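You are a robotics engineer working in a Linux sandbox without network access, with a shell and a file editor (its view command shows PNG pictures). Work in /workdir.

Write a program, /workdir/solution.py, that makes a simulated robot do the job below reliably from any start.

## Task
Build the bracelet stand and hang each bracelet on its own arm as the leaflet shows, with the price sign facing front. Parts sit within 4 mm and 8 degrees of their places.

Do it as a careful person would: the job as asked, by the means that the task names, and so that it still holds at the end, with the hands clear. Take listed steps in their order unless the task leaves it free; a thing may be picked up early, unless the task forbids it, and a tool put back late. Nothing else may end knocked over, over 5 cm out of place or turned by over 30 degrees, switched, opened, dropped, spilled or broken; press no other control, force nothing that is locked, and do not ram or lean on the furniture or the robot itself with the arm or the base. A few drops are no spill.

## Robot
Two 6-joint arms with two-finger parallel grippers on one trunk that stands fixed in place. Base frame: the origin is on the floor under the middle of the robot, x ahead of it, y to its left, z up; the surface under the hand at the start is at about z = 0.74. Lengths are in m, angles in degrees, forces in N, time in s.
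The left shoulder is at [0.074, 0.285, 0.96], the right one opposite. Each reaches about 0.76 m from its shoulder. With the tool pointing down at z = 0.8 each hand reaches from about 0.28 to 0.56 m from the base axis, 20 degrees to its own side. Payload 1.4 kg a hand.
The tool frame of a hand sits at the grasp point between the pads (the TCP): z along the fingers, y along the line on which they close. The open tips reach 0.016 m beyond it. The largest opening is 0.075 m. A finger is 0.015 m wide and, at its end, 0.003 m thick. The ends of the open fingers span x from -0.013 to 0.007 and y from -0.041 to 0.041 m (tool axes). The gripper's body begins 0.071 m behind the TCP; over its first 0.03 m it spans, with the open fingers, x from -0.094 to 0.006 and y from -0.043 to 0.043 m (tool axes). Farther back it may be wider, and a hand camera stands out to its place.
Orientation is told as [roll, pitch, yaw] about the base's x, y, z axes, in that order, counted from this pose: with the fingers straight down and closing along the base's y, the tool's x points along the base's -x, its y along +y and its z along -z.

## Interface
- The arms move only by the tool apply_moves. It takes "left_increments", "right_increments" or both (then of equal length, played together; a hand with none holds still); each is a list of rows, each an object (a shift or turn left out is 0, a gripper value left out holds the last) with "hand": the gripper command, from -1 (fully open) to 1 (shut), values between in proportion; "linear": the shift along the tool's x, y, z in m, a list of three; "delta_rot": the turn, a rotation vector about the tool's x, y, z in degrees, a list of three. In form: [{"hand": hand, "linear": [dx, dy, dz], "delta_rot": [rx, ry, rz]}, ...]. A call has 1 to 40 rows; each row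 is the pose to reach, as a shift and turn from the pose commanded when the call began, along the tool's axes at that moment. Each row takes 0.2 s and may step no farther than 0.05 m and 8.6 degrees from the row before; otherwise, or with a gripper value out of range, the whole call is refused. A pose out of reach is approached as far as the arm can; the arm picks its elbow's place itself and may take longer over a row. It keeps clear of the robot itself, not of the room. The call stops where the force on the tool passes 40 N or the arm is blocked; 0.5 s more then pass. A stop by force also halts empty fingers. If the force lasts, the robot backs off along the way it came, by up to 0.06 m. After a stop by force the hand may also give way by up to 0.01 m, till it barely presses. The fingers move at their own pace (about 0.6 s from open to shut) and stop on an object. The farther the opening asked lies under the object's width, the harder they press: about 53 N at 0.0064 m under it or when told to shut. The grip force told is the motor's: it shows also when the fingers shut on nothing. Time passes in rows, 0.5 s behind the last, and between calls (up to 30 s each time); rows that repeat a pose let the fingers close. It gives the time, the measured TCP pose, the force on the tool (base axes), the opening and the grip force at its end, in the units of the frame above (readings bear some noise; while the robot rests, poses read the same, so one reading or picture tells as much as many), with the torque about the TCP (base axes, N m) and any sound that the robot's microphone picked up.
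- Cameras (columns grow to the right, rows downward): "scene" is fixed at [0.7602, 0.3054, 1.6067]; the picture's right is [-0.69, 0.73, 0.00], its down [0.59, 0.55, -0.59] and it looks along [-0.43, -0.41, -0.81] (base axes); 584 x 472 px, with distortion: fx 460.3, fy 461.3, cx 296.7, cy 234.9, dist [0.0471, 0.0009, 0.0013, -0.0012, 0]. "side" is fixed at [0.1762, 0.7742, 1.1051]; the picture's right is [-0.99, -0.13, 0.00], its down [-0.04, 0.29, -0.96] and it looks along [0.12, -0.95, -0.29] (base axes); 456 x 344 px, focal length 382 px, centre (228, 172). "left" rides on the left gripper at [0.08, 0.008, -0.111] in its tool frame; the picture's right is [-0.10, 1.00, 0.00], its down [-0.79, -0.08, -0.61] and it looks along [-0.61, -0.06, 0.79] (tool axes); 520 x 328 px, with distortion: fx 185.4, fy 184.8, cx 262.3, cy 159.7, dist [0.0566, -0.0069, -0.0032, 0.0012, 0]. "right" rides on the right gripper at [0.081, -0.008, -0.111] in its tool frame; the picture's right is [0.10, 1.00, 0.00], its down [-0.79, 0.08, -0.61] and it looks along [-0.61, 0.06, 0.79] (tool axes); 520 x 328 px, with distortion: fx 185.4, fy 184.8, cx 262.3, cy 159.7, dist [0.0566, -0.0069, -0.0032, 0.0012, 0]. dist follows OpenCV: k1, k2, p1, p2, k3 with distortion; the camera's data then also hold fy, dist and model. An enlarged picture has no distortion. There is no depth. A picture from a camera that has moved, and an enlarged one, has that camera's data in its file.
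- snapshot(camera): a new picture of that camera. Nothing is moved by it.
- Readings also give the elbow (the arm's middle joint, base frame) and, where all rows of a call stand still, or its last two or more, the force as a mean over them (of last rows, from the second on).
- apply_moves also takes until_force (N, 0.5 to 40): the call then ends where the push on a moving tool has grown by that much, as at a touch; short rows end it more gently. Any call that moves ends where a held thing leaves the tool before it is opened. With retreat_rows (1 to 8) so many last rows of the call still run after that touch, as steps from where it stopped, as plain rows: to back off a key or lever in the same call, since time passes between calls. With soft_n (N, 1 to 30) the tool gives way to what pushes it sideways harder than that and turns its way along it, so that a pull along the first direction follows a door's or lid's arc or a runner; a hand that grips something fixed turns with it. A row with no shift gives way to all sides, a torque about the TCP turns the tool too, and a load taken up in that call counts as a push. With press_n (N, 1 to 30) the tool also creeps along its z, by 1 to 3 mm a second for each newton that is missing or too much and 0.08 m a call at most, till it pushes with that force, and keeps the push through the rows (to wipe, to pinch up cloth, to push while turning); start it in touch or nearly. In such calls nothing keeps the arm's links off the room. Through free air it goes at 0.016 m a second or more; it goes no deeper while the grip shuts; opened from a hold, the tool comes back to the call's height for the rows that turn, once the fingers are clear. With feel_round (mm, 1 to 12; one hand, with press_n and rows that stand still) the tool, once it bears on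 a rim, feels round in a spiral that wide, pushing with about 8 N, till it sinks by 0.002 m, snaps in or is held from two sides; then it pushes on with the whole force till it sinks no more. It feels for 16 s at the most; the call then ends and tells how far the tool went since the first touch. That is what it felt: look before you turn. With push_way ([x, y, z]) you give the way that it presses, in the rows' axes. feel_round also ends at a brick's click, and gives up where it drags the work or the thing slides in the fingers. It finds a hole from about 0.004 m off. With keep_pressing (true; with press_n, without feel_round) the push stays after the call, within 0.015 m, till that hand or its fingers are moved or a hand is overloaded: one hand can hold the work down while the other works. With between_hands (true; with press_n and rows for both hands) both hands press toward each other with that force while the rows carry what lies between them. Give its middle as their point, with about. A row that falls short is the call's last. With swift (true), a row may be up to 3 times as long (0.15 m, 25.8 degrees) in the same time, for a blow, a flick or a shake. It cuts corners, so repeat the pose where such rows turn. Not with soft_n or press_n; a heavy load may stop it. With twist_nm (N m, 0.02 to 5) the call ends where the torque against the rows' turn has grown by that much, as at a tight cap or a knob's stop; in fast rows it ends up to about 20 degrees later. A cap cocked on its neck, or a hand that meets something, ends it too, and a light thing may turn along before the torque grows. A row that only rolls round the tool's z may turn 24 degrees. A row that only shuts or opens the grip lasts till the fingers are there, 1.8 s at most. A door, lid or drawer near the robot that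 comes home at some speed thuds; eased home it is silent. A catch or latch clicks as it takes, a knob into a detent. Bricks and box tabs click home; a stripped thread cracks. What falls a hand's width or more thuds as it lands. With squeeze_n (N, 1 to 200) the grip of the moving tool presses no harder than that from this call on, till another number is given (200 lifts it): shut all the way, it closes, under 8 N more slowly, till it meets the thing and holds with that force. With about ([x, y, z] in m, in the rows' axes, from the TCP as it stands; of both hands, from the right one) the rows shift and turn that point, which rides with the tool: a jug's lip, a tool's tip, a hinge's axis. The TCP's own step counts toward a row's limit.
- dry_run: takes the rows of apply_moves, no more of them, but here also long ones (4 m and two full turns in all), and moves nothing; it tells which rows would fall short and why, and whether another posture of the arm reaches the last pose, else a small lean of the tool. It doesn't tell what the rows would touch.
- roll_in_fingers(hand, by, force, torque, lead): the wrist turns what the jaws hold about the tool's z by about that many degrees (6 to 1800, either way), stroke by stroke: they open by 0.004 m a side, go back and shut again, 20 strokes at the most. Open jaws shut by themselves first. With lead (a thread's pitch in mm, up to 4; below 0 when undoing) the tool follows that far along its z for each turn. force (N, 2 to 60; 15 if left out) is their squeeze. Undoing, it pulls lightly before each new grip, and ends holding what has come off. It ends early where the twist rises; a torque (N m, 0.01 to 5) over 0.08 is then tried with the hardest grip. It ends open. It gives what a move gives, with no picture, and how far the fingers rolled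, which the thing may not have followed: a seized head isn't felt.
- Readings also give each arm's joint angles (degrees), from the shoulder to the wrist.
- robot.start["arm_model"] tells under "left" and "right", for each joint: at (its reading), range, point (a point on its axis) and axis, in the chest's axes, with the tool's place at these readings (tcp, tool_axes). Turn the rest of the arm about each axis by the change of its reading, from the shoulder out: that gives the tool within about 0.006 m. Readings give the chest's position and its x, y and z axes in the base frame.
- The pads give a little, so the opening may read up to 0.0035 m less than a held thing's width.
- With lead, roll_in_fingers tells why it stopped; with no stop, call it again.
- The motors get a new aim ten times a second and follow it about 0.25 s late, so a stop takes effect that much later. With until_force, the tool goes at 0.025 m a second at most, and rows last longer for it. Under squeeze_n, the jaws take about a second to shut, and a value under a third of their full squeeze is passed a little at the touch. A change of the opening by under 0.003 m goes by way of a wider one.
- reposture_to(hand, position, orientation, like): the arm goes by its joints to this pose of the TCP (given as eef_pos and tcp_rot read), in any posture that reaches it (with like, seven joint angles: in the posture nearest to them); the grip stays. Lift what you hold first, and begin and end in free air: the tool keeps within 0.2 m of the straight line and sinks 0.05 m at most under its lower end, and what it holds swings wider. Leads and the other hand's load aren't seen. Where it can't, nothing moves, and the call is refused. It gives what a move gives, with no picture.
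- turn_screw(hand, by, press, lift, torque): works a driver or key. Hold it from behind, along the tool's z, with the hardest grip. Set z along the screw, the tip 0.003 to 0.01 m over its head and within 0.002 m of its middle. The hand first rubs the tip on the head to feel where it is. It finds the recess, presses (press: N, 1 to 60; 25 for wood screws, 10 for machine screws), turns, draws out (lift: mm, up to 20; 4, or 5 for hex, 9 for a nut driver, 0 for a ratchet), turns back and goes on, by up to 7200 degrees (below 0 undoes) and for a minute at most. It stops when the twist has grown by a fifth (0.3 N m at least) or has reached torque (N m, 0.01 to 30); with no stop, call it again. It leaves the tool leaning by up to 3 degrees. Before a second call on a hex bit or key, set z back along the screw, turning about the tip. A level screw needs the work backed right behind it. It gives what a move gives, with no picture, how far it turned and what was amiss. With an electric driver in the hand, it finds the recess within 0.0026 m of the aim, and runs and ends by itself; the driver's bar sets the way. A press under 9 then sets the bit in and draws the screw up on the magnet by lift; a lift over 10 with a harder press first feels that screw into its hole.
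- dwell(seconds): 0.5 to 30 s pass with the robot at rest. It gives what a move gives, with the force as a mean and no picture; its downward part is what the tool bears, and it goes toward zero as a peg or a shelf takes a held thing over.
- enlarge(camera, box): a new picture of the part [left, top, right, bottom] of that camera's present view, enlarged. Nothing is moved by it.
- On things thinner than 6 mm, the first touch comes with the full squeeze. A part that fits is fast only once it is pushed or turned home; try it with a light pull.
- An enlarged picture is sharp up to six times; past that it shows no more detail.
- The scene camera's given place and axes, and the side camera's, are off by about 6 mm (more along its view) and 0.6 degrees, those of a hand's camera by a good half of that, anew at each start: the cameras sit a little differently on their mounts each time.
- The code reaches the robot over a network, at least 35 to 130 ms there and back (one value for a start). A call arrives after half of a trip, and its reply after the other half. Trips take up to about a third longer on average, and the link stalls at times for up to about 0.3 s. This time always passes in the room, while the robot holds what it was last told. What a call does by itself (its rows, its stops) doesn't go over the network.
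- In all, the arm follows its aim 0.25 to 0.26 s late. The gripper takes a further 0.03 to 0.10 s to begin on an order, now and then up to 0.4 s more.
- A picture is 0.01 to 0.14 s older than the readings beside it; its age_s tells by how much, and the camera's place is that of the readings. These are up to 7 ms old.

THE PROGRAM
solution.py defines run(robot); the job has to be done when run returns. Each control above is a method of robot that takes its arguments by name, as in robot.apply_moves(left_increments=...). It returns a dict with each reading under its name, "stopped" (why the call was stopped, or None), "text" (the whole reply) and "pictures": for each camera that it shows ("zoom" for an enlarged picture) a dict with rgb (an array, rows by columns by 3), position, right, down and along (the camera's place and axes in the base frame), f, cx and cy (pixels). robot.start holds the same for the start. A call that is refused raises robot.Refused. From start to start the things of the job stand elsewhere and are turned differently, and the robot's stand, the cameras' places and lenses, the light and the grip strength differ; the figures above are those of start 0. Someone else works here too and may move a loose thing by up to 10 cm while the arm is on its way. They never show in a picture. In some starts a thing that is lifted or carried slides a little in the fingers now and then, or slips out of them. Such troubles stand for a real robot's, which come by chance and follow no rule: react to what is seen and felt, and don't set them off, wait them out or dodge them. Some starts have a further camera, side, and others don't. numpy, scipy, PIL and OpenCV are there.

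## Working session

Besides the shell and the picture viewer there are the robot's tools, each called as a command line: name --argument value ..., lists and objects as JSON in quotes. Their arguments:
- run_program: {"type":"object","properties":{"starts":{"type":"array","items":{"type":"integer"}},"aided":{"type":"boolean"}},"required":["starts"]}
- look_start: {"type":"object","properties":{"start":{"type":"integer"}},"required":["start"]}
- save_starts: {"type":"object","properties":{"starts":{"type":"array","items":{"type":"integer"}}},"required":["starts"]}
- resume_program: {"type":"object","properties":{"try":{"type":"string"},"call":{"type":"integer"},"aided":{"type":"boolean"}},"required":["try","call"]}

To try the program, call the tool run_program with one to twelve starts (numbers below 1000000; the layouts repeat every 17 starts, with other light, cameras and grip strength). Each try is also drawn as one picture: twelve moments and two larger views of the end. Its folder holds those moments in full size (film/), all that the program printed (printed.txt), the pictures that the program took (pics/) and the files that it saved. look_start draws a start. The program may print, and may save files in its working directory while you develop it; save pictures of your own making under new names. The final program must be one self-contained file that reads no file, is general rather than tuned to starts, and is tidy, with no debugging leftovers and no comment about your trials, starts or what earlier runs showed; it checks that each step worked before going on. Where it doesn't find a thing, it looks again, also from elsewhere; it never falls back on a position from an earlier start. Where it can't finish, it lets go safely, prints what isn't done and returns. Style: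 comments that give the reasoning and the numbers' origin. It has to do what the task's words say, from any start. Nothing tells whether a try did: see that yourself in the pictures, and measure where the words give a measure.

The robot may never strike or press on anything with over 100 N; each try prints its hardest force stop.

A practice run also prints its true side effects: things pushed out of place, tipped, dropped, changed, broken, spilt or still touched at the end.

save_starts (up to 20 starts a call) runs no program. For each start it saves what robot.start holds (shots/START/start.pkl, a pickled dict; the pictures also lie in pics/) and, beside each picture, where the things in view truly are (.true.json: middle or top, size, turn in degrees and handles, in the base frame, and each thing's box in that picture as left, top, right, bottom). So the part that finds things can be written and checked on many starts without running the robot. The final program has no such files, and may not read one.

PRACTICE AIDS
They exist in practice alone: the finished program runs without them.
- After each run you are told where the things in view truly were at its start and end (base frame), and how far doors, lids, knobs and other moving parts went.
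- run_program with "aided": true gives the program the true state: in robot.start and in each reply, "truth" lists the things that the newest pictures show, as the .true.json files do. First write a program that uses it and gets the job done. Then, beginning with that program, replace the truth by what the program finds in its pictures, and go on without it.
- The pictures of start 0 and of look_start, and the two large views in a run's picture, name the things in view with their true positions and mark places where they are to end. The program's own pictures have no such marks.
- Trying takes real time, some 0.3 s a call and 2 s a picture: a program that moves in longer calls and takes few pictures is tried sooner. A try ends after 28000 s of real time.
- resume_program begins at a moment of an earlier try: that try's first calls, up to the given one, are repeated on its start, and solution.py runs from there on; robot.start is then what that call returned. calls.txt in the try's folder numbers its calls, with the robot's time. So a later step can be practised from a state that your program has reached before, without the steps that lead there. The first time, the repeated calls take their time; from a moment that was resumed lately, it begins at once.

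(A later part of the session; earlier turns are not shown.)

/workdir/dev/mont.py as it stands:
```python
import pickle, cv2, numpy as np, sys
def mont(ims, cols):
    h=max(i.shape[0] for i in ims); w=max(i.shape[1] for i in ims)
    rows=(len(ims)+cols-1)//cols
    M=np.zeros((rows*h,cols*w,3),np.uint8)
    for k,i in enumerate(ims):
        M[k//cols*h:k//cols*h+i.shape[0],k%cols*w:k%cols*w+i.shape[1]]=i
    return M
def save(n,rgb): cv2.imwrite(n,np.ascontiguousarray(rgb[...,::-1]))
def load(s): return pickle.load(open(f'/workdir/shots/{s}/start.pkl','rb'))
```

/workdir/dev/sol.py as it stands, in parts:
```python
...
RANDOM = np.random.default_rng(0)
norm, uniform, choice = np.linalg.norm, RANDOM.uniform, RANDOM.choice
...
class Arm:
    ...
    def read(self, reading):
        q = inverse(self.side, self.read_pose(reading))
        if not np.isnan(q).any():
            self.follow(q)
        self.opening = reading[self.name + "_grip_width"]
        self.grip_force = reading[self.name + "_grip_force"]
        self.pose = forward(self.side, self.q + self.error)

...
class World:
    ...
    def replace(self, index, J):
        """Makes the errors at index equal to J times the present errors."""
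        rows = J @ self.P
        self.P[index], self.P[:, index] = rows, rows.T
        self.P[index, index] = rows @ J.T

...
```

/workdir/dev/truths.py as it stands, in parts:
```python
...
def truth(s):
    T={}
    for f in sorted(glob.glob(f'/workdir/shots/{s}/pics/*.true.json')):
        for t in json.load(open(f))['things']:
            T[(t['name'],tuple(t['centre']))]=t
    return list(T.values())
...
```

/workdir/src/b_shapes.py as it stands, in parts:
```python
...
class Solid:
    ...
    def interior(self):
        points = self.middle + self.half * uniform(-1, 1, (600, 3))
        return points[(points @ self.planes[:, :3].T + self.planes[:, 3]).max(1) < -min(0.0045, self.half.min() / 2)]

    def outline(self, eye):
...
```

```bash
cd /workdir; cat src/c_world.py
```

```text
# ------------------------------------------------------------------------------------ what is where

class Node:
    """A pose that the filter estimates, relative to a parent node or to the robot's base."""

    def __init__(self, world, local, covariance, parent=None):
        self.world, self.local, self.parent = world, local, parent
        self.index = world.enter(self, covariance)

    @property
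    def pose(self):
        return self.local if self.parent is None else self.parent.pose @ self.local

    def jacobian(self):
        """How the state's errors move this node, as a twist in the base frame."""
        J = self.world.zeros() if self.parent is None else self.parent.jacobian()
        J[:, self.index] += adjoint(self.pose)
        return J

    def correct(self, step):
        self.local = self.local @ from_twist(step[self.index])

    def loosen(self, covariance):
        self.world.P[self.index, self.index] += covariance

    def attach(self, parent):
        """Lets the node ride on another parent from now on, keeping all that is known of its pose."""
        pose, J = self.pose, self.jacobian()
        if parent is not None:
            J -= parent.jacobian()
        self.world.replace(self.index, adjoint(inv(pose)) @ J)
        self.parent, self.local = parent, pose if parent is None else inv(parent.pose) @ pose

    def put(self, local, covariance, parent=None):
        """Forgets the pose and starts anew from this one."""
        self.world.replace(self.index, self.world.zeros())
        self.parent, self.local = parent, local
        self.loosen(covariance)

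    def relative(self, other):
        """Jacobian of this node's pose against another's, in this node's axes."""
        return adjoint(inv(self.pose)) @ (self.jacobian() - other.jacobian())


class Body(Node):
    """A thing on the table. since is the number of the first picture that can show it where it is."""

    def __init__(self, world, kind, local, covariance, parent=None):
        super().__init__(world, local, covariance, parent)
        self.kind, self.shape, self.since = kind, SHAPES[kind], 0
        world.bodies.append(self)


class Fingertip:
    """A finger as a thing to be seen: matching it ties the hand's camera to the pads."""
    shape, kind = SHAPES["fingertip"], "fingertip"

    def __init__(self, arm, sign):
        self.arm, self.sign = arm, sign

    @property
    def pose(self):
        return self.arm.pose @ np.diag([1.0, self.sign, 1, 1]) @ at(y=self.arm.opening / 2)

    def relative(self, other):
        mirror = np.diag([1.0, self.sign, 1, self.sign, 1, self.sign])
        frame = self.arm.pose @ at(y=self.sign * self.arm.opening / 2)
        return mirror @ adjoint(inv(frame)) @ (self.arm.jacobian() - other.jacobian())


class Arm:
    """An arm as the filter sees it: true joint = reading + constant bias + wander - backlash."""
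    # Standard deviations and backlash in degrees, from pictures of a fixed thing in many postures.
    BIAS = np.array([0.7, 1.3, 1.0, 2.0, 1.5, 2.5])
    WANDER = np.array([0.2, 0.25, 0.25, 0.35, 0.3, 0.25])
    BACKLASH = np.array([0.15, 0.04, 0.06, 0.17, 0.16, 0.18])

    def __init__(self, world, name, reading):
        self.world, self.name, self.side = world, name, SIDES[name]
        self.bias, self.wander, self.heading = np.zeros(6), np.zeros(6), np.zeros(6)
        self.index = world.enter(self, np.diag(np.radians(np.r_[self.BIAS, self.WANDER]) ** 2))
        self.wander_index = slice(self.index.start + 6, self.index.stop)
        self.q = inverse(self.side, self.read_pose(reading))
        self.seen_q, self.seen_heading = self.q, np.full(6, 3.0)
        self.read(reading)
        self.held = None

    def read_pose(self, reading):
        roll, pitch, yaw = reading[self.name + "_tcp_rot"]
        return at(*reading[self.name + "_eef_pos"]) @ rz(yaw) @ ry(pitch) @ rx(roll) @ DOWN

    def read(self, reading):
        q = inverse(self.side, self.read_pose(reading))
        if not np.isnan(q).any():
            self.follow(q)
        self.opening = reading[self.name + "_grip_width"]
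        self.grip_force = reading[self.name + "_grip_force"]
        self.pose = forward(self.side, self.q + self.error)

    def follow(self, q):
        self.heading = np.clip(self.heading + (q - self.q) / 0.17, -1, 1)
        self.q = q

    @property
    def error(self):
        return self.bias + self.wander - self.BACKLASH * self.heading

    def age(self):
        """Forgets as much of the wander as the arm's travel since the last picture warrants."""
        keep = np.exp(-0.5 * (norm(self.q - self.seen_q) / 30) ** 2)
        fresh = self.WANDER ** 2 * (1 - keep ** 2) + (0.3 * self.BACKLASH * (self.heading - self.seen_heading)) ** 2
        P, i = self.world.P, self.wander_index
        P[i] *= keep
        P[:, i] *= keep
        P[i, i] += np.diag(fresh + 0.004 ** 2) * np.radians(1) ** 2
        self.wander = self.wander * keep
        self.seen_q, self.seen_heading = self.q, self.heading
        self.pose = forward(self.side, self.q + self.error)

    def jacobian(self):
        J = self.world.zeros()
        J[:, self.index] = np.tile(jacobian(self.side, self.q + self.error), 2)
        return J

    def correct(self, step):
        step = np.degrees(step[self.index])
        self.bias, self.wander = self.bias + step[:6], self.wander + step[6:]
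        self.pose = forward(self.side, self.q + self.error)

    def joints(self, poses):
        """The readings at which the hand truly has these poses."""
        return inverse(self.side, poses) - self.error

    def balls(self, q=None, opening=None):
        return arm_balls(self.side, (self.q if q is None else q) + self.error,
                         self.opening if opening is None else opening)


def camera_pose(picture):
    T = at(*picture["position"])
    u, _, v = np.linalg.svd(np.array([picture["right"], picture["down"], picture["along"]]).T)
    T[:3, :3] = u @ v
    return T


class World:
    """The Kalman filter over all nodes."""
    SIZE = 480

    def __init__(self, start):
        self.P, self.owners = np.zeros((self.SIZE, self.SIZE)), [None] * self.SIZE
        self.bodies, self.views, self.count = [], [], 0
        self.arms = [Arm(self, name, start) for name in SIDES]
        self.cameras, self.lenses = {}, start["pictures"]
        # The mounts' errors are those that the robot's description gives, largest along the view.
        for name, picture in start["pictures"].items():
            arm = next((a for a in self.arms if a.name == name), None)
            self.cameras[name] = (
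                Node(self, camera_pose(picture), spread([0.006, 0.006, 0.012], 0.6)) if arm is None else
                Node(self, inv(arm.read_pose(start)) @ camera_pose(picture), spread([0.003, 0.003, 0.005], 0.4), arm))

    def zeros(self):
        return np.zeros((6, self.SIZE))

    def enter(self, owner, covariance):
        n = len(covariance)
        first = next(i for i in range(0, self.SIZE, 6) if not any(self.owners[i:i + n]))
        index = slice(first, first + n)
        self.owners[index] = [owner] * n
        self.P[index, index] = covariance
        return index

    def remove(self, node):
        for body in self.bodies:
            if body.parent is node:
                body.attach(node.parent)
        for group in (self.bodies, self.views):
            if node in group:
                group.remove(node)
        self.replace(node.index, self.zeros())
        self.owners[node.index] = [None] * 6

    def replace(self, index, J):
        """Makes the errors at index equal to J times the present errors."""
        rows = J @ self.P
        self.P[index], self.P[:, index] = rows, rows.T
        self.P[index, index] = rows @ J.T

    def update(self, A, S, solution, H):
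        """Takes in a fit of the quantities A @ state, which had the prior S and gained the information H."""
        PA = self.P @ A.T
        step = PA @ np.linalg.solve(S, solution)
        self.P -= PA @ np.linalg.solve(np.eye(len(S)) + H @ S, H) @ PA.T
        self.P = (self.P + self.P.T) / 2
        for owner in dict.fromkeys(self.owners):
            if owner is not None:
                owner.correct(step)

    def constrain(self, node, other, local, covariance):
        """Takes in that a node has about this pose in the frame of another."""
        A = node.relative(other)
        S, H = A @ self.P @ A.T + 1e-14 * np.eye(6), np.linalg.inv(covariance)
        miss = to_twist(inv(node.pose) @ other.pose @ local)
        self.update(A, S, S @ np.linalg.solve(S + covariance, miss), H)

    def snapshot(self):
        return self.P.copy(), [(owner, dict(vars(owner))) for owner in dict.fromkeys(self.owners) if owner]

    def restore(self, snapshot):
        self.P = snapshot[0].copy()
        for owner, state in snapshot[1]:
            vars(owner).update(state)

    def doubt(self, node, other):
        """Covariance of a node's pose against another's."""
        A = node.relative(other)
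        return A @ self.P @ A.T

    def obstacles(self, *without):
        held = [arm.held for arm in self.arms]
        return [(SHAPES["trunk"], EYE)] + [(b.shape, b.pose) for b in self.bodies if b not in without and b not in held]


# ------------------------------------------------------------------------------------------ pictures

class View(Node):
    """An undistorted picture. Its pose stays in the filter, so it can serve for things found later."""

    def __init__(self, world, name, picture):
        for arm in world.arms:
            arm.age()
        camera = world.cameras[name]
        super().__init__(world, EYE, np.zeros((6, 6)), camera)
        self.attach(None)
        self.name, self.number, self.matched = name, world.count, {}
        self.rgb, self.f = np.ascontiguousarray(picture["rgb"]), picture["f"]
        self.centre = np.array([picture["cx"], picture["cy"]])
        self.size = np.array(self.rgb.shape[1::-1])
        # The arms as they stood, in the camera's frame; another arm's place is known less well.
        to_camera, self.blinds, balls = inv(self.pose), [], []
        for arm in world.arms:
            own = camera.parent is arm
            self.blinds += [(SHAPES["finger"], to_camera @ Fingertip(arm, sign).pose, 0.0012 if own else 0.003)
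                            for sign in (1, -1)] + [(SHAPES["palm"], to_camera @ arm.pose, 0.003)]
            if not own:
                balls.append(np.c_[apply(to_camera, arm.balls()), RADII][:PALM.start + 7])
        self.blinds.append((SHAPES["trunk"], to_camera, 0.006))
        self.balls = np.vstack(balls)
        world.count += 1
        world.views.append(self)

    def pixels(self, points):
        return points[..., :2] / np.maximum(points[..., 2:], 1e-3) * self.f + self.centre

    def shows(self, points, things, robot=True):
        """Whether points in the camera's frame are in the picture, with no (shape, pose, grow) before them."""
        u = self.pixels(points)
        index = np.flatnonzero((points[:, 2] > 0.02) & (u > 3).all(1) & (u < self.size - 4).all(1))
        if robot:
            index = index[~behind_balls(points[index], np.zeros(3), self.balls[:, :3], self.balls[:, 3])]
        for shape, T, grow in things + self.blinds * robot:
            back = inv(T)
            index = index[~shape.hides(apply(back, points[index]), back[:3, 3], grow)]
        shown = np.zeros(len(points), bool)
        shown[index] = True
        return shown

    def trace(self, shape, T, things, robot=True):
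        """Points 4 pixels apart on a shape's visible edges: in its frame, in the picture, and their normals."""
        edges = shape.outline(inv(T)[:3, 3])
        seen = apply(T, edges)
        depths = np.maximum(seen[:, :2, 2], 0.03).prod(1)
        lengths = norm(np.cross(seen[:, 0], seen[:, 1]), axis=1) / depths * self.f / 4
        ends = np.cumsum(lengths)
        marks = np.arange(0.5, ends[-1])
        i = np.searchsorted(ends, marks)
        points = edges[i, 1] + ((ends[i] - marks) / lengths[i])[:, None] * (edges[i, 0] - edges[i, 1])
        shown = self.shows(apply(T, points), things + [(shape, T, -2e-4)], robot)
        points, i = points[shown], i[shown]
        u = self.pixels(apply(T, points))
        along = self.pixels(apply(T, points + 1e-3 * (edges[i, 1] - edges[i, 0]))) - u
        normals = along[:, ::-1] * [-1, 1] / (norm(along, axis=1)[:, None] + 1e-12)
        outward = (normals * (u - self.pixels(seen[i, 2]))).sum(1, keepdims=True) > 0
        return points, u, np.where(outward, normals, -normals)

    def edges_near(self, u, normals, reach, dark):
        """Offsets and weights of the five strongest edges along each normal; if dark, only out of black."""
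        steps = np.arange(-reach - 2, reach + 2.1, 0.5)
        across = u[:, None] + steps[:, None] * normals[:, None]
        along = (normals[:, ::-1] * [-1, 1])[:, None]
        profile = sum(cv2.remap(self.rgb, (across + k * along).astype(np.float32), None, cv2.INTER_LINEAR,
                                borderMode=cv2.BORDER_REPLICATE).astype(np.float32) for k in (-1.3, 0, 1.3))
        profile = np.log(profile / 3 + 20)
        slope = 2 * gaussian_filter1d(profile, 1.4, axis=1, order=1, mode="nearest")
        g = norm(slope, axis=2)
        if dark:
            g *= (slope.sum(2) > 0) & (np.roll(profile[..., 0], 6, 1) < np.log(125))
        peaks = np.where((g[:, 1:-1] > g[:, :-2]) & (g[:, 1:-1] >= g[:, 2:]), g[:, 1:-1], 0)
        rows, i = np.arange(len(g))[:, None], np.argsort(-peaks, 1)[:, :5]
        a, b, c = g[rows, i], g[rows, i + 1], g[rows, i + 2]
        strength = peaks[rows, i] ** 2
        # Wood grain and noise stay under some 5 % a pixel.
        return steps[i + 1] + 0.25 * np.clip((a - c) / (a - 2 * b + c - 1e-9), -2, 2), strength / (strength + 0.06 ** 2)

    @cached_property
    def clear(self):
        """Mask of the pixels that the robot leaves free, and the table's points under every third pixel."""
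        u = np.stack(np.meshgrid(*[np.arange(1, n, 3) for n in self.size]), -1)
        rays = np.c_[(u.reshape(-1, 2) - self.centre) / self.f, np.ones(u.size // 2)]
        points = rays * np.clip((TABLE - self.pose[2, 3]) / np.minimum(rays @ self.pose[2, :3], -1e-3), 0, 2)[:, None]
        return self.shows(points, []).reshape(u.shape[:2]), apply(self.pose, points).reshape(*u.shape[:2], 3)

    @cached_property
    def paints(self):
        """For each paint, how likely each pixel shows it (0 to 255)."""
        free, ground = self.clear
        levels = np.log(cv2.GaussianBlur(self.rgb, (0, 0), 0.6).astype(np.float32) + 8)
        # Most of the work area is bare table, whose colour tells the exposure and the cast.
        work = free & (abs(ground[..., 0] - 0.5) < 0.19) & (abs(ground[..., 1] + 0.05) < 0.6)
        sample = levels[1::3, 1::3][work if work.sum() > 50 else free]
        redness = sample[:, 0] - sample[:, 1]
        yellow = (redness < 0.33) & (sample[:, 1] - sample[:, 2] > 0.17) & (sample[:, 1] > np.median(sample[:, 1]) - 0.1)
        levels -= np.median(sample[yellow] if yellow.sum() > 20 else sample, 0)
        light, red, blue = levels.mean(2), levels[..., 0] - levels[..., 1], levels[..., 2] - levels[..., 1]
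        odds = {}
        for paint, l, r, b, r_slope, b_slope, *sigmas in PAINTS:
            sl, sr, sb = (1.25 * x + 0.006 for x in sigmas)
            d = light - l
            far = (d / sl) ** 2 + ((red - r - r_slope * d) / sr) ** 2 + ((blue - b - b_slope * d) / sb) ** 2
            odds[paint] = odds.get(paint, 0) + (1 + far / 5) ** -4 / (sl * sr * sb)
        total = sum(odds.values()) + 0.3
        return {paint: (255 * p / total).astype(np.uint8) for paint, p in odds.items()}

    def covers(self, body):
        """Mask of the pixels that a body covers, a little widened."""
        mask = np.zeros(self.rgb.shape[:2], np.uint8)
        for piece in (p for solid in body.shape.solids for p in solid.pieces):
            corners = apply(inv(self.pose) @ body.pose, piece)
            if corners[:, 2].min() > 0.02:
                cv2.fillConvexPoly(mask, cv2.convexHull(self.pixels(corners).round().astype(np.int32)), 1)
        return cv2.dilate(mask, np.ones((5, 5), np.uint8)) > 0


# Colours against the table's, as logarithms, measured under many lights: brightness, red over green,
# blue over green, how the last two change with brightness, and the three standard deviations.
PAINTS = [("table", 0.00, 0.00, 0.00, -0.12, 0.20, 0.11, 0.02, 0.04),
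          ("wood", -0.84, 0.30, -0.22, -0.18, 0.34, 0.32, 0.04, 0.07),
          ("wood", -0.38, 0.23, -0.05, -0.18, 0.35, 0.17, 0.03, 0.05),
          ("linen", 0.12, -0.08, 0.20, -0.14, 0.19, 0.18, 0.02, 0.03),
          ("tray", -0.44, 0.11, -0.03, -0.17, 0.29, 0.28, 0.03, 0.07),
          ("dark", -0.72, 0.09, 0.14, -0.17, 0.40, 0.25, 0.03, 0.06),
          ("pink", -0.30, 0.32, 0.38, -0.16, 0.21, 0.28, 0.06, 0.11),
          ("orange", -0.65, 0.33, -0.59, -0.16, 0.52, 0.32, 0.05, 0.21),
          ("green", -0.73, -0.59, -0.26, -0.03, 0.34, 0.27, 0.20, 0.07),
          ("blue", -0.73, -0.30, 0.94, -0.16, -0.04, 0.30, 0.12, 0.16),
          ("red", -0.87, 0.78, 0.09, -0.39, 0.31, 0.34, 0.19, 0.12),
          ("black", -1.25, 0.01, 0.17, -0.14, 0.14, 0.40, 0.07, 0.15)]


class Match:
    """Fits the poses of some bodies to the edges in one view, within what the filter allows.

    Each body has seven unknowns: its twist against the camera, and by how many pixels its outline is
    too wide. The last keeps blur and rounded corners from being read as a change of distance.
    support is the share of each outline that lies on an edge, length its number of points.
    """

    def __init__(self, view, bodies, tries=1, enough=0.88):
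        world = view.world
        self.view, self.bodies = view, bodies
        to_camera = inv(view.pose)
        self.poses = [to_camera @ b.pose for b in bodies]
        self.others = [(b.shape, to_camera @ b.pose, 0.0015) for b in world.bodies
                       if b not in bodies and b.since <= view.number]
        self.A = np.vstack([np.vstack([b.relative(view), np.zeros(world.SIZE)]) for b in bodies])
        # No shape is true to better than some 0.1 mm (a finger's slopes to some degrees), and no picture
        # to better than a part of a pixel.
        noise = []
        for body, T in zip(bodies, self.poses):
            pixel = norm(T[:3, 3]) / view.f
            shift = 1e-4 + 0.15 * pixel
            tilt = 0.04 if isinstance(body, Fingertip) else shift / body.shape.radius
            noise += [shift] * 3 + [tilt] * 3 + [0.3 + 1.2e-4 / pixel]
        self.S = self.A @ world.P @ self.A.T + np.diag(noise) ** 2
        self.prior = np.linalg.inv(self.S)
        best = None
        # A fit from afar may catch on the wrong edges, so a poor one is tried again from other guesses.
        for attempt in range(tries):
            self.x = np.linalg.cholesky(self.S) @ RANDOM.normal(size=len(self.S)) * (attempt > 0)
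            self.support, self.length, self.blur = np.zeros(len(bodies)), np.zeros(len(bodies), int), 0
            for narrow in (0.5 if attempt else 1, 0.25, 0):
                self.sweep(narrow)
            merit = self.score - 0.003 * self.x @ self.prior @ self.x
            if best is None or merit > best[0]:
                best = merit, self.x, self.H, self.support, self.length
            if best[0] > enough or self.blur < 1.5:
                break
        _, self.x, self.H, self.support, self.length = best

    @property
    def score(self):
        return self.support @ self.length / (self.length.sum() + 4)

    def moved(self, k):
        return self.poses[k] @ from_twist(self.x[7 * k:7 * k + 6])

    def slopes(self, T, points, normals):
        """Pixels of the points, and how a twist and a widening move them along their normals."""
        c = apply(T, points)
        g = (np.c_[normals, -(normals * c[:, :2]).sum(1) / c[:, 2]] * self.view.f / c[:, 2:]) @ T[:3, :3]
        return self.view.pixels(c), np.c_[g, np.cross(points, g), np.ones(len(g))]

    def sweep(self, narrow):
        """Finds the edges near the present outlines and settles on them, from coarse to fine."""
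        view, found = self.view, {}
        things = [(b.shape, self.moved(k), -2e-4) for k, b in enumerate(self.bodies)]
        for k, body in enumerate(self.bodies):
            T, block, tip = things[k][1], slice(7 * k, 7 * k + 7), isinstance(body, Fingertip)
            points, u, normals = view.trace(body.shape, T, self.others + things[:k] + things[k + 1:], not tip)
            keep = points[:, 2] > -0.012 if tip else np.ones(len(points), bool)
            self.length[k], self.support[k] = keep.sum(), 0
            if keep.sum() >= 8:
                points, u, normals = points[keep], u[keep], normals[keep]
                J = self.slopes(T, points, normals)[1]
                sigma = np.clip(narrow * np.sqrt(((J @ self.S[block, block]) * J).sum(1).mean()), 1.0, 14)
                found[k] = (points, u, normals, sigma, *view.edges_near(u, normals, int(2.5 * sigma) + 1, tip))
                self.blur = max(self.blur, sigma)
        for share in np.linspace(1, 0, 6):
            self.H, pull = 0 * self.S, np.zeros(len(self.S))
            for k, (points, u, normals, sigma, offsets, weights) in found.items():
                block, width = slice(7 * k, 7 * k + 7), max(0.7, 1.3 * sigma * 0.35 ** (1 - share))
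                now, J = self.slopes(self.moved(k), points, normals)
                misses = offsets - (((now - u) * normals).sum(1) + self.x[7 * k + 6])[:, None]
                w = weights * np.exp(-0.5 * (misses / width) ** 2)
                total = w.sum(1)
                trust = total / (total + 0.3)
                self.support[k] = (trust > 0.35).mean()
                # Neighbouring points err alike, so each counts as less sharp than it is.
                Jw = J.T * trust / (1.5 * width) ** 2
                self.H[block, block], pull[block] = Jw @ J, Jw @ ((w * misses).sum(1) / (total + 1e-9))
            self.x = self.x + np.linalg.solve(self.H + self.prior, pull - self.prior @ self.x)

    def commit(self):
        self.view.world.update(self.A, self.S, self.x, self.H)
        self.view.matched = {**self.view.matched, **dict(zip(self.bodies, zip(self.support, self.length)))}
```

```bash
cd /workdir; cat src/d_finding.py; cat dev/t14.py dev/t16.py dev/dbg.py dev/build.py
```

```text
# ------------------------------------------------------------------------------------- finding things

GRID = 0.004
WORK_AREA = (0.12, 0.96, -0.76, 0.64)


class Evidence:
    """How well some views agree that a place holds a paint that no known thing accounts for."""

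    def __init__(self, views, area, without=None):
        self.xs, self.ys = np.arange(*area[:2], GRID), np.arange(*area[2:], GRID)
        self.views, self.layers, self.images = views, {}, {}
        self.covers = [[(b, v.covers(b)) for b in v.world.bodies if b is not without and b.since <= v.number]
                       for v in views]

    def image(self, k, paint):
        """Two channels: the paint's likelihood times the pixel's weight, and that weight."""
        if (k, paint) not in self.images:
            view = self.views[k]
            p = view.paints[paint]
            weight = cv2.resize(view.clear[0].astype(np.uint8) * 255, None, fx=3, fy=3, interpolation=cv2.INTER_NEAREST)
            weight = np.pad(weight, (0, 2))[:p.shape[0], :p.shape[1]]
            for body, mask in self.covers[k]:
                alike = any(s.paint == paint for s in body.shape.solids)
                weight[mask] = 0 if alike else np.minimum(weight[mask], p[mask])
            self.images[k, paint] = np.dstack([cv2.multiply(p, weight, scale=1 / 255), weight])
        return self.images[k, paint]

    def layer(self, paint, z):
        z = round(z / 0.005) * 0.005
        if (paint, z) not in self.layers:
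            total = np.zeros((len(self.ys), len(self.xs), 2), np.float32)
            cells = np.array([[GRID, 0, self.xs[0]], [0, GRID, self.ys[0]], [0, 0, z], [0, 0, 1]])
            for k, view in enumerate(self.views):
                to_camera = inv(view.pose)[:3] @ cells
                lens = np.array([[view.f, 0, view.centre[0]], [0, view.f, view.centre[1]], [0, 0, 1]])
                seen = cv2.warpPerspective(self.image(k, paint), lens @ to_camera, total.shape[1::-1],
                                           flags=cv2.INTER_LINEAR | cv2.WARP_INVERSE_MAP)
                depth = to_camera[2, 0] * np.arange(len(self.xs)) + to_camera[2, 1] * np.arange(len(self.ys))[:, None]
                total += seen * (depth + to_camera[2, 2] > 0.03)[..., None]
            self.layers[paint, z] = total[..., 0] / (total[..., 1] + 180)
        return self.layers[paint, z]

    def score(self, shape, pose):
        places = apply(pose, [p for _, p in shape.spots])
        i = np.clip(np.searchsorted(self.xs, places[:, 0] - GRID / 2), 0, len(self.xs) - 1)
        j = np.clip(np.searchsorted(self.ys, places[:, 1] - GRID / 2), 0, len(self.ys) - 1)
        return np.mean([self.layer(paint, z)[row, column]
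                        for (paint, _), z, row, column in zip(shape.spots, places[:, 2], j, i)])

    def candidates(self, shape, rest, count):
        """The best (score, pose) for a shape in a resting pose, over all places and headings."""
        spots = apply(rest, [p for _, p in shape.spots])
        pad = int(abs(spots[:, :2]).max() * 1.5 / GRID) + 1
        layers = [np.pad(self.layer(paint, z), pad) for (paint, _), z in zip(shape.spots, spots[:, 2])]
        rows, columns = len(self.ys), len(self.xs)
        best, heading = np.zeros((rows, columns)), np.zeros((rows, columns))
        for yaw in around(np.clip(2 * GRID / shape.radius * 57, 4, 12) // 2 * 2):
            steps = pad + np.round(apply(rz(yaw), spots)[:, :2] / GRID).astype(int)
            score = sum(layer[j:j + rows, i:i + columns] for layer, (i, j) in zip(layers, steps)) / len(layers)
            heading[score > best] = yaw
            best = np.maximum(best, score)
        peaks = np.argwhere((best == maximum_filter(best, 7)) & (best > 0.15))
        found = [(best[j, i], at(self.xs[i], self.ys[j]) @ rz(heading[j, i]) @ rest) for j, i in peaks]
        return sorted(found, key=lambda c: -c[0])[:count]


def resting(pose, shift, degrees, rock=0.2):
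    """Covariance, in its own axes, of a thing that lies on a level surface."""
    A = adjoint(inv(at(*pose[:3, 3])) @ pose)
    return A.T @ spread([shift, shift, 0.0003], [rock, rock, degrees]) @ A


def in_sight(view, body):
    """Roughly how many pixels of the body's outline a view could show."""
    spots = apply(inv(view.pose) @ body.pose, [p for _, p in body.shape.spots])
    return view.shows(spots, []).mean() * body.shape.radius * view.f / norm(spots.mean(0))


def confirm(body, views, most=5, tries=4):
    """Fits a body in the views that show it best; gives the share of its outlines that lie on edges."""
    ranked = sorted(((in_sight(v, body), v.number, v) for v in views if body not in v.matched), reverse=True)
    found = total = 0
    for size, _, view in ranked[:most]:
        if size > 3:
            match = Match(view, [body], tries)
            found, total = found + match.support[0] * match.length[0], total + match.length[0]
            if match.support[0] > 0.6:
                match.commit()
    return found / (total + 8)


def best_guess(body, views, guesses, most=4, tries=4):
    """Puts the body at the best of some (colour score, pose, covariance, parent); gives its edge support."""
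    world = body.world
    before, best = world.snapshot(), (0, 0, None)
    for colour, *guess in guesses:
        if colour + 1 > best[0]:
            body.put(*guess)
            for view in views:
                view.matched = {b: m for b, m in view.matched.items() if b is not body}
            support = confirm(body, views, most, tries)
            if colour + support > best[0]:
                best = colour + support, support, world.snapshot()
            world.restore(before)
    if best[2] is not None:
        world.restore(best[2])
    return best[1]


def guesses_for(body, evidence, rests, count=3):
    """Likely places of a body, best first: (colour score, pose, covariance, parent)."""
    kind, shape, guesses = body.kind, body.shape, []
    rack = next((b for b in body.world.bodies if b.kind == "rack"), None)
    for seat in RACK_SEATS.get(kind, ()) if rack else ():
        if all(norm(b.pose[:3, 3] - (rack.pose @ seat)[:3, 3]) > 0.01 for b in body.world.bodies if b is not body):
            # The sign has play in its slot, and the cone may face any way.
            guesses.append((evidence.score(shape, rack.pose @ seat) + 0.15, seat,
                            spread(0.0005, [2.0 if kind == "sign" else 0.4, 0.4, 0.7]), rack))
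    for rest in rests:
        for score, pose in evidence.candidates(shape, rest, count):
            # Colours alone tell neither an end from the other nor the turn of so slim a thing as a post.
            upright = kind in POSTS and abs(pose[2, 2]) > 0.9
            for yaw in (0, 30, 60) if upright else (0, 180) if kind in ("base", "rack") else (0,):
                turned = at(*apply(pose, [shape.middle])[0]) @ rz(yaw) @ at(*-apply(pose, [shape.middle])[0]) @ pose
                covariance = resting(turned, 0.003 + shape.radius / 16, 12 if upright else 4)
                if kind in BRACELETS:
                    covariance += spread(0.0007, [2, 6, 0])
                guesses.append((score, turned, covariance, None))
    return sorted(guesses, key=lambda g: -g[0])
from dbg import *
from feas import layout
import time,sys
def start(s,skip=(1,)):
    W=World(load(s)); i=0; V=[]
    for h,k,r,p in survey(s):
        for a in W.arms: a.read(r)
        if k in('open','shut'):
            v=View(W,h,p); arm=W.cameras[h].parent; m0=W.cameras[h].local; m=Match(v,[Fingertip(arm,1),Fingertip(arm,-1)],6,.8); 
            if m.score>.55: m.commit()
            W.remove(v); W.tips=getattr(W,'tips',[])+[(m.score,to_twist(inv(m0)@W.cameras[h].local)*[1e3,1e3,1e3,57,57,57])]
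        elif k=='view':
            if i%7 not in skip: V.append(View(W,h,p))
            i+=1
    return W,V
if __name__=='__main__':
  M=[]
  for s in range(17):
    W,V=start(s); L=layout(s); t0=time.time(); M+=[t[1] for t in W.tips[:2]]
    c=Evidence(V,WORK_AREA).candidates(SHAPES['base'],at(z=TABLE),2); t1=time.time()
    b=Body(W,'base',EYE,0*np.eye(6))
    sup=best_guess(b,V,[(sc,T@F,resting(T,.012,4)) for sc,T in c[:1] for F in (EYE,rz(180))],12,10)
    print(s,'tips',np.array([t[0] for t in W.tips]),'cand',[round(x[0],2) for x in c],'%.0f %.0f'%tuple(np.array(gap(c[0][1],L['base'][1]))*[1e3,1]),'sup %.2f'%sup,to_twist(inv(L['base'][1])@b.pose)[[0,1,5]]*[1e3,1e3,57],np.array([v.matched.get(b,(0,))[0] for v in V]).round(1),'%.1f %.1f'%(t1-t0,time.time()-t1))
  print(np.mean(M,0),np.std(M,0))
from t14 import *
def stock(s):
    W,V=start(s); L=layout(s); t0=time.time(); out=[]
    for kind in ['base','rack','tall post','medium post','sign',*BRACELETS,'leaflet','bar','bar','bar','cone','short post','carton']:
        b=Body(W,kind,at(z=-1),0*np.eye(6)); E=Evidence(V,WORK_AREA,b)
        G=guesses_for(b,E,[at(z=TABLE)@b.shape.rests[0]],1 if kind=='base' else 3)
        sup=best_guess(b,V,G,*((12,10) if kind=='base' else (4,3)))
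        if kind in BRACELETS:
            T=b.pose; Body(W,'slot',at(T[0,3],T[1,3],TABLE)@rz(np.degrees(np.arctan2(-T[0,1],T[1,1]))),0*np.eye(6))
        if kind=='base': fix=L['base'][1]@inv(b.pose)
        c=[T for k,T in L.values() if k==kind]
        if c:
            d,a=gap(chain(np.array(c),b.shape.turns),fix@b.pose); i=np.argmin(d+a/1000); 
            out.append(f'{kind[:3]} {E.score(b.shape,b.pose):.2f} {sup:.2f} {d[i]*1e3:.0f}/{a[i]:.0f}' +('!!' if d[i]>.012 or a[i]>10 else ''))
        else: out.append(f'{kind[:3]} {E.score(b.shape,b.pose):.2f} {sup:.2f}')
    print(s,'|'.join(out),'%.0fs'%(time.time()-t0),flush=True)
    return W,V
if __name__=='__main__':
    ims=[]
    for s in map(int,sys.argv[1:]):
        W,V=stock(s); ims+=[draw(V[i],W.bodies[-1:]+[b for b in W.bodies if b.kind=='leaflet']) for i in (4,7,8)]
    save('../v/a.png',mont(ims[:12],3))
import cv2,numpy as np,pickle
from mont import mont,save,load
import sol
from sol import *
np.set_printoptions(precision=2,suppress=True,linewidth=200)
def draw(view,bodies=None,z=1,img=None,col=(0,255,255)):
    W=view.world; im=cv2.resize(view.rgb,None,fx=z,fy=z,interpolation=cv2.INTER_CUBIC) if img is None else img
    bodies=W.bodies if bodies is None else bodies; C=inv(view.pose)
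    for b in bodies:
        P,u,n=view.trace(b.shape,C@b.pose,[(o.shape,C@o.pose,-2e-4) for o in W.bodies if o is not b],b.kind!='fingertip')
        for x,y in (u+.5)*z-.5: cv2.circle(im,(int(round(x*16)),int(round(y*16))),int(8+4*z),col,-1,cv2.LINE_AA,4)
    return im
def survey(s): return pickle.load(open(f'/workdir/data/survey{s}.pkl','rb'))
import glob,sys
def build(out='/workdir/dev/sol.py',upto='z'):
    s=''.join(open(f).read() for f in sorted(glob.glob('/workdir/src/[a-z]_*.py')) if f.split('/')[-1][0]<=upto)
    open(out,'w').write(s)
if __name__=='__main__': build(*sys.argv[1:])
```

```bash
cd /workdir; python - <<'E'
import re
p='src/b_shapes.py'; s=open(p).read()
s=s.replace('''        points = self.middle + self.half * uniform(-1, 1, (600, 3))
        return points[(points @ self.planes[:, :3].T + self.planes[:, 3]).max(1) < -min(0.0045, self.half.min() / 2)]
''','''        """Random points well inside."""
        points = RANDOM.dirichlet(np.full(len(self.corners), 1.5 / len(self.corners)), 600) @ self.corners
        depth = -(points @ self.planes[:, :3].T + self.planes[:, 3]).max(1)
        return points[depth > min(0.0045, depth.max() / 2)]
''')
open(p,'w').write(s)
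E
python dev/build.py; cd dev; cat feas.py | head -40; python t16.py 0 3 7 13
```

```text
from sol import *
from truths import truth
import time
def layout(s):
    W={};nb=0;rings={}
    for t in truth(s):
        n=t['name'];c=t['centre'];y=t['yaw']
        if n=='stand base': W['base']=('base',at(c[0],c[1],TABLE)@rz(y))
        elif n in POSTS: W[n]=(n,at(c[0],c[1],TABLE+(0 if n=='short post' else .006))@rz(y))
        elif n=='ring cone': W['cone']=('cone',at(c[0],c[1],TABLE))
        elif 'sign' in n: W['sign']=('sign',at(c[0],c[1],.754)@rz(y))
        elif 'linen' in n: W['bar%d'%nb]=('bar',at(c[0],c[1],TABLE+BAR_HALF)@rz(y));nb+=1
        elif 'stone' in n: k=n.split()[0]; W[k]=(k,at(*c)@rz(y+90))
    for k in BRACELETS:
        T=W[k][1].copy();T[2,3]=TABLE; W['holder '+k]=('slot',T)
    T=W['tall post'][1].copy();T[:3,3]=(T[:3,3]+W['medium post'][1][:3,3])/2;T[2,3]=TABLE; W['rack']=('rack',T)
    W['trunk']=('trunk',EYE)
    return W

def feasible(side,H,offs,opening,obs,margin=.001):
    idx=np.arange(len(H))
    for f in offs: 
        if len(idx): idx=idx[headroom(inverse(side,f(H[idx])))>0]
    for f in offs:
        if len(idx): idx=idx[clearance(arm_balls(side,inverse(side,f(H[idx])),opening),RADII,obs)>margin]
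    ok=np.zeros(len(H),bool); ok[idx]=True; return ok
def study(s,shift=EYE,N=12000,only=None):
    t0=time.time(); W=layout(s); B=W['base'][1]; out=[]
    B=B@shift; W['base']=('base',B)
    posts=sorted(POSTS,key=lambda n:-(B@at(y=POSTS[n][1]))[0,3])
    jobs=[(n,B@at(0,POSTS[n][1],BASE_TOP-TENON)) for n in posts]
    bars=sorted([n for n in W if n.startswith('bar')],key=lambda n:W[n][1][0,3])
    top={n:B@at(0,POSTS[n][1],BASE_TOP-2*TENON+POSTS[n][0]+BAR_HALF) for n in POSTS}
    jobs+=[(b,top[n]) for b,n in zip(bars,posts)]
    jobs+=[('cone',B@at(*CONE_HOLE,BASE_TOP-.012)),('sign',B@at(*SIGN_SLOT,BASE_TOP-.01))]
    R=[(c,top[n]@at(x,0,-.009)@rz(90)) for c,(n,x) in BRACELETS.items()]
    jobs+=R[:2]+sorted(R[2:],key=lambda j:-j[1][0,3])
    for n,goal in jobs:
        k,T=W[n]; sh=SHAPES[k]; obs=[(SHAPES[a],X) for m,(a,X) in W.items() if m!=n]; W[n]=(k,goal)
        if only and not any(o in n for o in only): continue
0 bas 0.54 0.95 0/0|rac 0.65 0.88 5/1|tal 0.75 0.94 3/1|med 0.76 0.90 2/1|sig 0.36 0.87 2/1|pin 0.62 0.79 3/6|blu 0.48 0.81 1/3|bla 0.74 0.86 1/1|gre 0.52 0.76 7/2|ora 0.54 0.76 5/2|red 0.26 0.77 3/7|lea 0.82 0.51|bar 0.77 0.95 3/1|bar 0.75 0.94 4/1|bar 0.79 0.84 1/1|con 0.47 0.57 315/2!!|sho 0.68 0.88 2/1|car 0.49 0.45 8s
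3 bas 0.75 0.99 0/0|rac 0.68 0.88 7/1|tal 0.70 0.95 4/2|med 0.72 0.91 5/1|sig 0.74 0.67 638/92!!|pin 0.67 0.85 2/1|blu 0.50 0.74 4/2|bla 0.72 0.82 3/1|gre 0.62 0.75 2/8|ora 0.64 0.84 2/2|red 0.41 0.81 5/3|lea 0.64 0.61|bar 0.77 0.95 5/1|bar 0.80 0.96 6/1|bar 0.77 0.95 4/1|con 0.46 0.91 5/0|sho 0.83 0.88 6/1|car 0.43 0.53 7s
7 bas 0.81 0.99 0/0|rac 0.62 0.91 5/0|tal 0.70 0.91 5/1|med 0.77 0.95 2/0|sig 0.51 0.93 1/0|pin 0.67 0.84 2/0|blu 0.57 0.80 2/3|bla 0.75 0.88 1/3|gre 0.74 0.88 3/2|ora 0.54 0.81 7/4|red 0.56 0.87 1/3|lea 0.72 0.56|bar 0.78 0.95 3/0|bar 0.77 0.97 2/1|bar 0.78 0.92 3/0|con 0.45 0.94 3/1|sho 0.72 0.93 4/0|car 0.33 0.55 7s
13 bas 0.72 0.98 0/0|rac 0.67 0.85 4/0|tal 0.73 0.91 9/2|med 0.77 0.84 3/0|sig 0.81 0.69 606/96!!|pin 0.62 0.82 1/5|blu 0.29 0.64 10/4|bla 0.50 0.75 8/7|gre 0.64 0.88 1/3|ora 0.62 0.86 2/3|red 0.63 0.85 2/1|lea 0.70 0.57|bar 0.77 0.96 2/1|bar 0.77 0.95 2/0|bar 0.72 0.95 2/0|con 0.42 0.67 646/1!!|sho 0.78 0.86 1/0|car 0.50 0.42 8s
```

View /workdir/v/a.png

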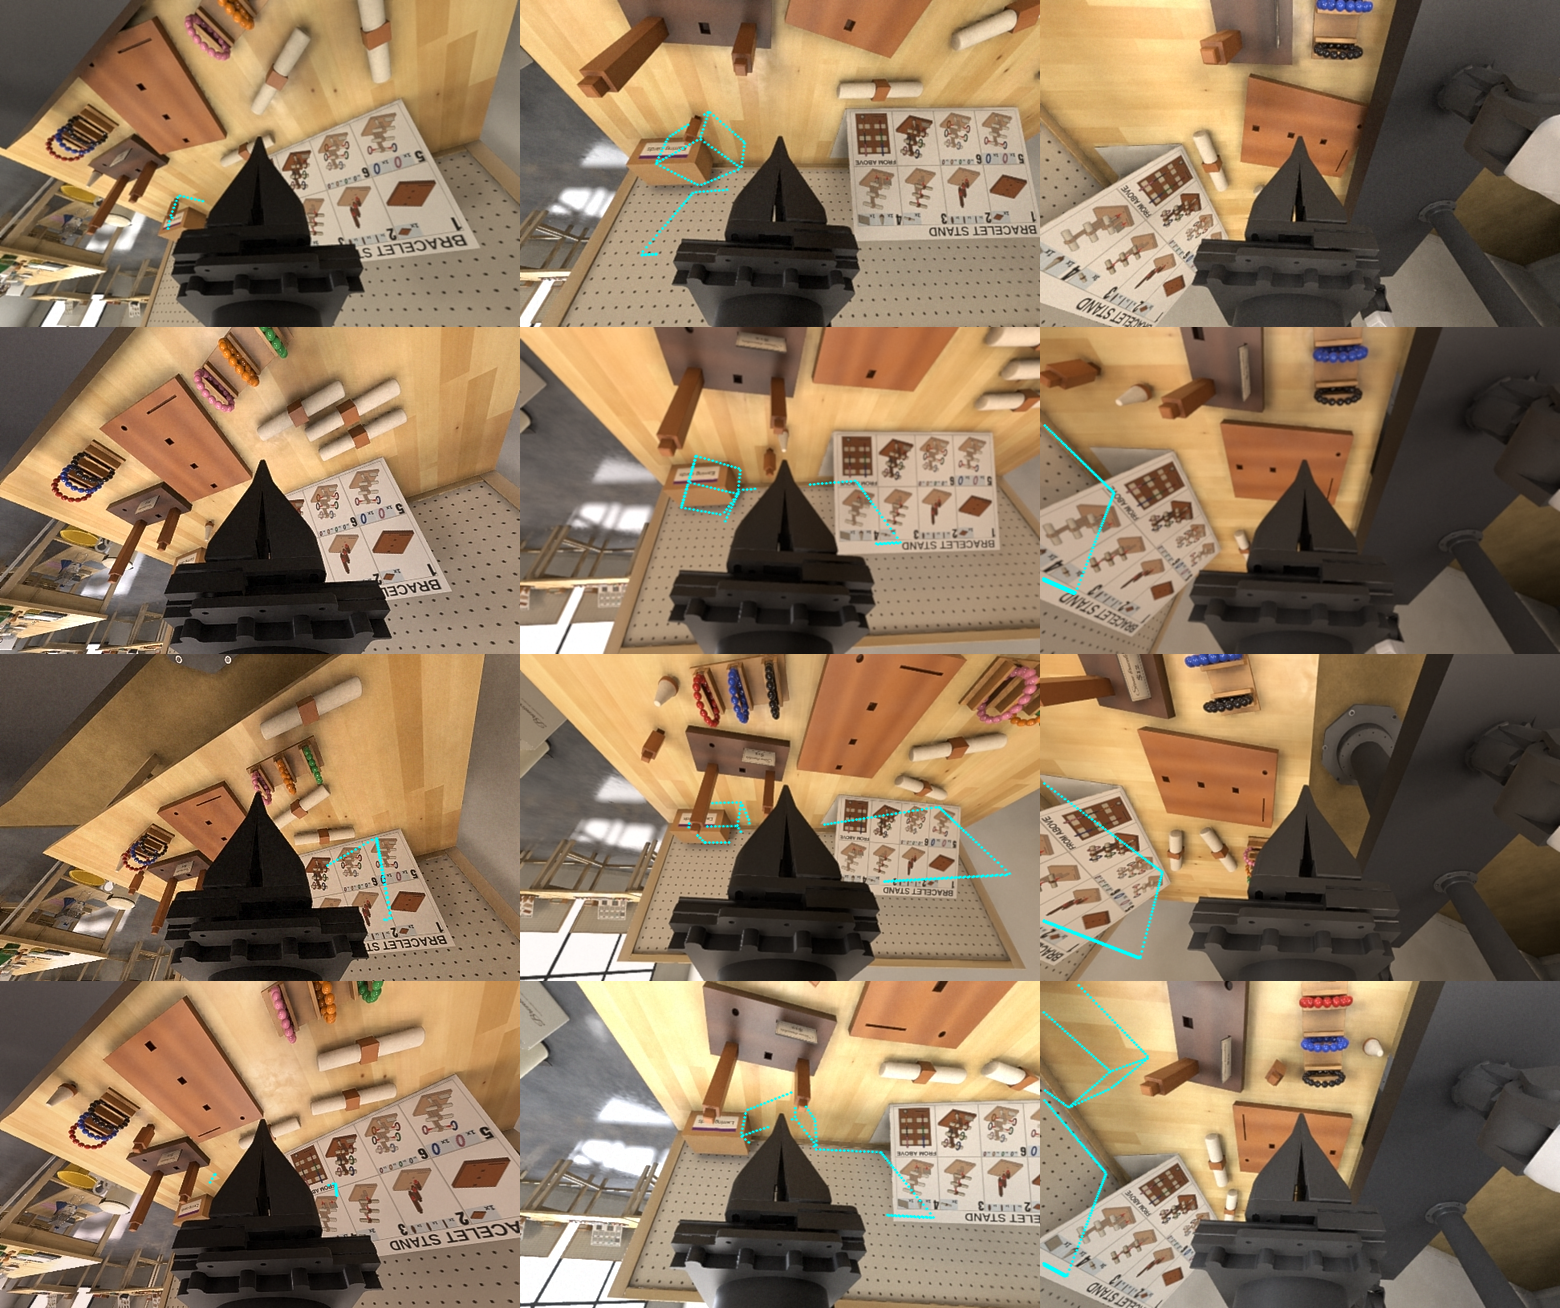

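```bash
cd /workdir/dev; cat truths.py; python - <<'E'
from truths import truth
for s in range(17):
    for t in truth(s):
        if 'leaf' in t['name'] or t['name'] not in ('stand base','short post','medium post','tall post','linen bracelet bar','ring cone','bracelet price sign','bracelet holder') and 'stone' not in t['name']: print(s,{k:v for k,v in t.items() if k!='box'})
E
cat dims.py
```

```text
import json,glob
def truth(s):
    T={}
    for f in sorted(glob.glob(f'/workdir/shots/{s}/pics/*.true.json')):
        for t in json.load(open(f))['things']:
            T[(t['name'],tuple(t['centre']))]=t
    return list(T.values())
if __name__=='__main__':
    import collections
    by=collections.defaultdict(list)
    for s in range(17):
        for t in truth(s): by[t['name']].append((s,t['centre'],t['yaw'],t['size'],{k:v for k,v in t.items() if k not in('name','centre','yaw','size','box','foot_top_z')}))
    for n,l in by.items():
        print(n,l[0][3],l[0][4])
        if 'stone' in n and 'orange' not in n and 'blue' not in n: continue
        print('  ','; '.join(f'{s}:({c[0]:.3f},{c[1]:.3f},{c[2]:.3f}) {y:.0f}' for s,c,y,_,_ in l))
from vis import *
from mont import *
np.set_printoptions(precision=2,suppress=True,linewidth=200)
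def dimfit(make,x0,views,Ls=(8,6,4,3,3),prior=3.,pw=(.003,.01),occ=None):
    """views: list of [pic,Tco]; x in mm. joint gauss-newton on shape + poses"""
    x=np.array(x0,float); nx=len(x); T0=[v[1].copy() for v in views]
    for L in Ls:
        sh=make(x/1000); rows=[]
        shs=[make((x+np.eye(nx)[k]*.05)/1000) for k in range(nx)]
        H=np.zeros((nx+6*len(views),)*2); b=np.zeros(len(H)); rs=[]
        for vi,(p,T) in enumerate(views):
            P,u,n,K=sample(p,sh,T,occ[vi] if occ else (),step=3); s,g=profiles(p,u,n,L); d,w=peaks(s,g); sig=max(L*.35,.8)
            W=w*np.exp(-.5*(d/sig)**2); tot=W.sum(1); res=(W*d).sum(1)/(tot+1e-9); wt=tot/(tot+.3)
            c=tr(T,P); gr=np.c_[n,-(n*c[:,:2]).sum(1)/c[:,2]]*p['f']/c[:,2:]
            Jm=np.zeros((len(P),len(H))); Jm[:,nx+6*vi:nx+6*vi+6]=np.c_[gr,np.cross(c-T[:3,3],gr)]
            # displacement of each sample with each dimension: via nearest edge's end vertices
            V=np.vstack([o.V for o in sh.solids]+sh.marks); A,B,_=sh.edges(inv(T)[:3,3])
            t=np.clip(((P[:,None]-A)*(B-A)).sum(2)/((B-A)**2).sum(1),0,1); dd=np.linalg.norm(A+t[...,None]*(B-A)-P[:,None],axis=2); e=dd.argmin(1); t=t[np.arange(len(P)),e][:,None]
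            off=np.cumsum([0]+[len(o.V) for o in sh.solids]+[sum(map(len,sh.marks))]); own=np.searchsorted(off,np.arange(len(V)),'right')-1; own[own==len(sh.solids)]=-1
            pen=(own[None]!=K[:,None])*1.
            ia=(np.linalg.norm(A[e][:,None]-V,axis=2)+pen).argmin(1); ib=(np.linalg.norm(B[e][:,None]-V,axis=2)+pen).argmin(1)
            for k in range(nx):
                dV=(np.vstack([o.V for o in shs[k].solids]+shs[k].marks)-V)/.05
                Jm[:,k]=(((1-t)*dV[ia]+t*dV[ib])@T[:3,:3].T*gr).sum(1)
            H+=Jm.T@(wt[:,None]*Jm)/2; b+=Jm.T@(wt*res)/2; rs.append(((wt>.3).mean(),np.sqrt((wt*res**2).sum()/wt.sum())))
            sl=slice(nx+6*vi,nx+6*vi+6); Wp=np.diag([1/pw[0]**2]*3+[1/pw[1]**2]*3); H[sl,sl]+=Wp; b[sl]+=Wp@np.r_[T0[vi][:3,3]-T[:3,3],logr(T0[vi][:3,:3]@T[:3,:3].T)]
        H[:nx,:nx]+=np.diag(1/(np.ones(nx)*prior)**2); b[:nx]+=(x0-x)/np.array(prior)**2
        dx=np.linalg.solve(H,b); x+=dx[:nx]
        for vi,v in enumerate(views):
            d=dx[nx+6*vi:nx+6*vi+6]; v[1]=pose(rotv(d[3:])@v[1][:3,:3],v[1][:3,3]+d[:3])
    print(x,'+-',np.sqrt(np.diag(np.linalg.inv(H)))[:nx],'\n  ',np.array(rs).T)
    return x
def coarse(p,sh,T,R=.012,st=.002):
    best=None
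    P,u,n,K=sample(p,sh,T); L=int(R*1.5*p['f']/T[2,3])+3; s,g=profiles(p,u,n,L); g=np.minimum(g,.15)
    for dx in np.arange(-R,R+1e-9,st/4):
        for dy in np.arange(-R,R+1e-9,st/4):
            i=np.clip(np.round((n@[dx,dy]*p['f']/T[2,3]+L)*2).astype(int),0,len(s)-1); v=g[np.arange(len(g)),i].mean()
            if best is None or v>best[0]: best=v,dx,dy
    return pose(p=[best[1],best[2],0])@T
def oct_(w,r,z): return rect(w,w-2*r,z)+rect(w-2*r,w,z)
def post(x):
    L,lo,hi,w,t,ch,r=x
    return Shape([Solid(rect(w,w,lo)+rect(w,w,L-hi)),Solid(rect(t,t,L-hi)+rect(t,t,L-ch)+rect(t-2*ch,t-2*ch,L)),Solid(rect(t,t,lo)+rect(t,t,ch)+rect(t-2*ch,t-2*ch,0))])
def cone(x):
    L,pg,co,rc,r0,r1,rp=x
    return Shape([Solid(circ(rc,pg)+circ(rc,pg+co)),Solid(circ(r0,pg+co)+circ(r1,L-.0015)+circ(r1-.0012,L-.0003),'linen'),Solid(circ(rp-.001,0)+circ(rp,.001)+circ(rp,pg))])
def bar(x):
    r,b,w,h,L,zc=x
    Y=lambda P:(np.array(P)[:,[2,0,1]]+[0,0,zc]).tolist()
    return Shape([Solid(rect(b,w,0)+rect(b,w,h))]+[Solid(Y(circ(r,s*b/2)+circ(r,s*(L-.003))+circ(r-.0009,s*(L-.0009))+circ(r-.003,s*L)),'linen') for s in(1,-1)])
if __name__=='__main__':
    Z=pickle.load(open('../runs/004_start9/z.pkl','rb'))
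    def views(ids,sh):
        out=[]
        for i in ids:
            c,t,p=Z[i]; out.append([p,coarse(p,sh,inv(campose(p))@pose(rz(t['yaw']),[*t['centre'][:2],t['foot_top_z'][0]]))])
        return out
    for mk,x0,ids in [(post,[89.5,17.5,17.5,24,14,1.5,1],(14,2)),(cone,[72,12,12,14,12.5,4.5,5],(22,10)),(bar,[15.5,28,33,33,86,16.5],(3,5,7))]:
        x0=np.array(x0,float); dimfit(mk,x0,views(ids,mk(x0/1000)))
    def cb(x): return Shape([Solid([[a,b,c] for a in x[:2] for b in(-x[2],x[2]) for c in x[3:5]])])
    V=[]
    for s in (0,1,4,9,10,12,16,15,13,2):
        p=dict(load(s)['pictures']['scene']); K=np.array([[p['f'],0,p['cx']],[0,p['f'],p['cy']],[0,0,1]]); K0=K.copy();K0[1,1]=p.get('fy',p['f'])
        p['rgb']=cv2.undistort(p['rgb'],K0,np.array(p.get('dist',[0.]*5)),None,K); V.append([p,inv(campose(p))])
    x=dimfit(cb,np.array([-50,145,450,775,850.]),V,Ls=(12,12,8,8,6,6,4,4,3,3),prior=30,pw=(.012,.01))
    save('../v/a.png',mont([draw(p,[(cb(x/1000),T)],1) for p,T in V[:6]],3))
```

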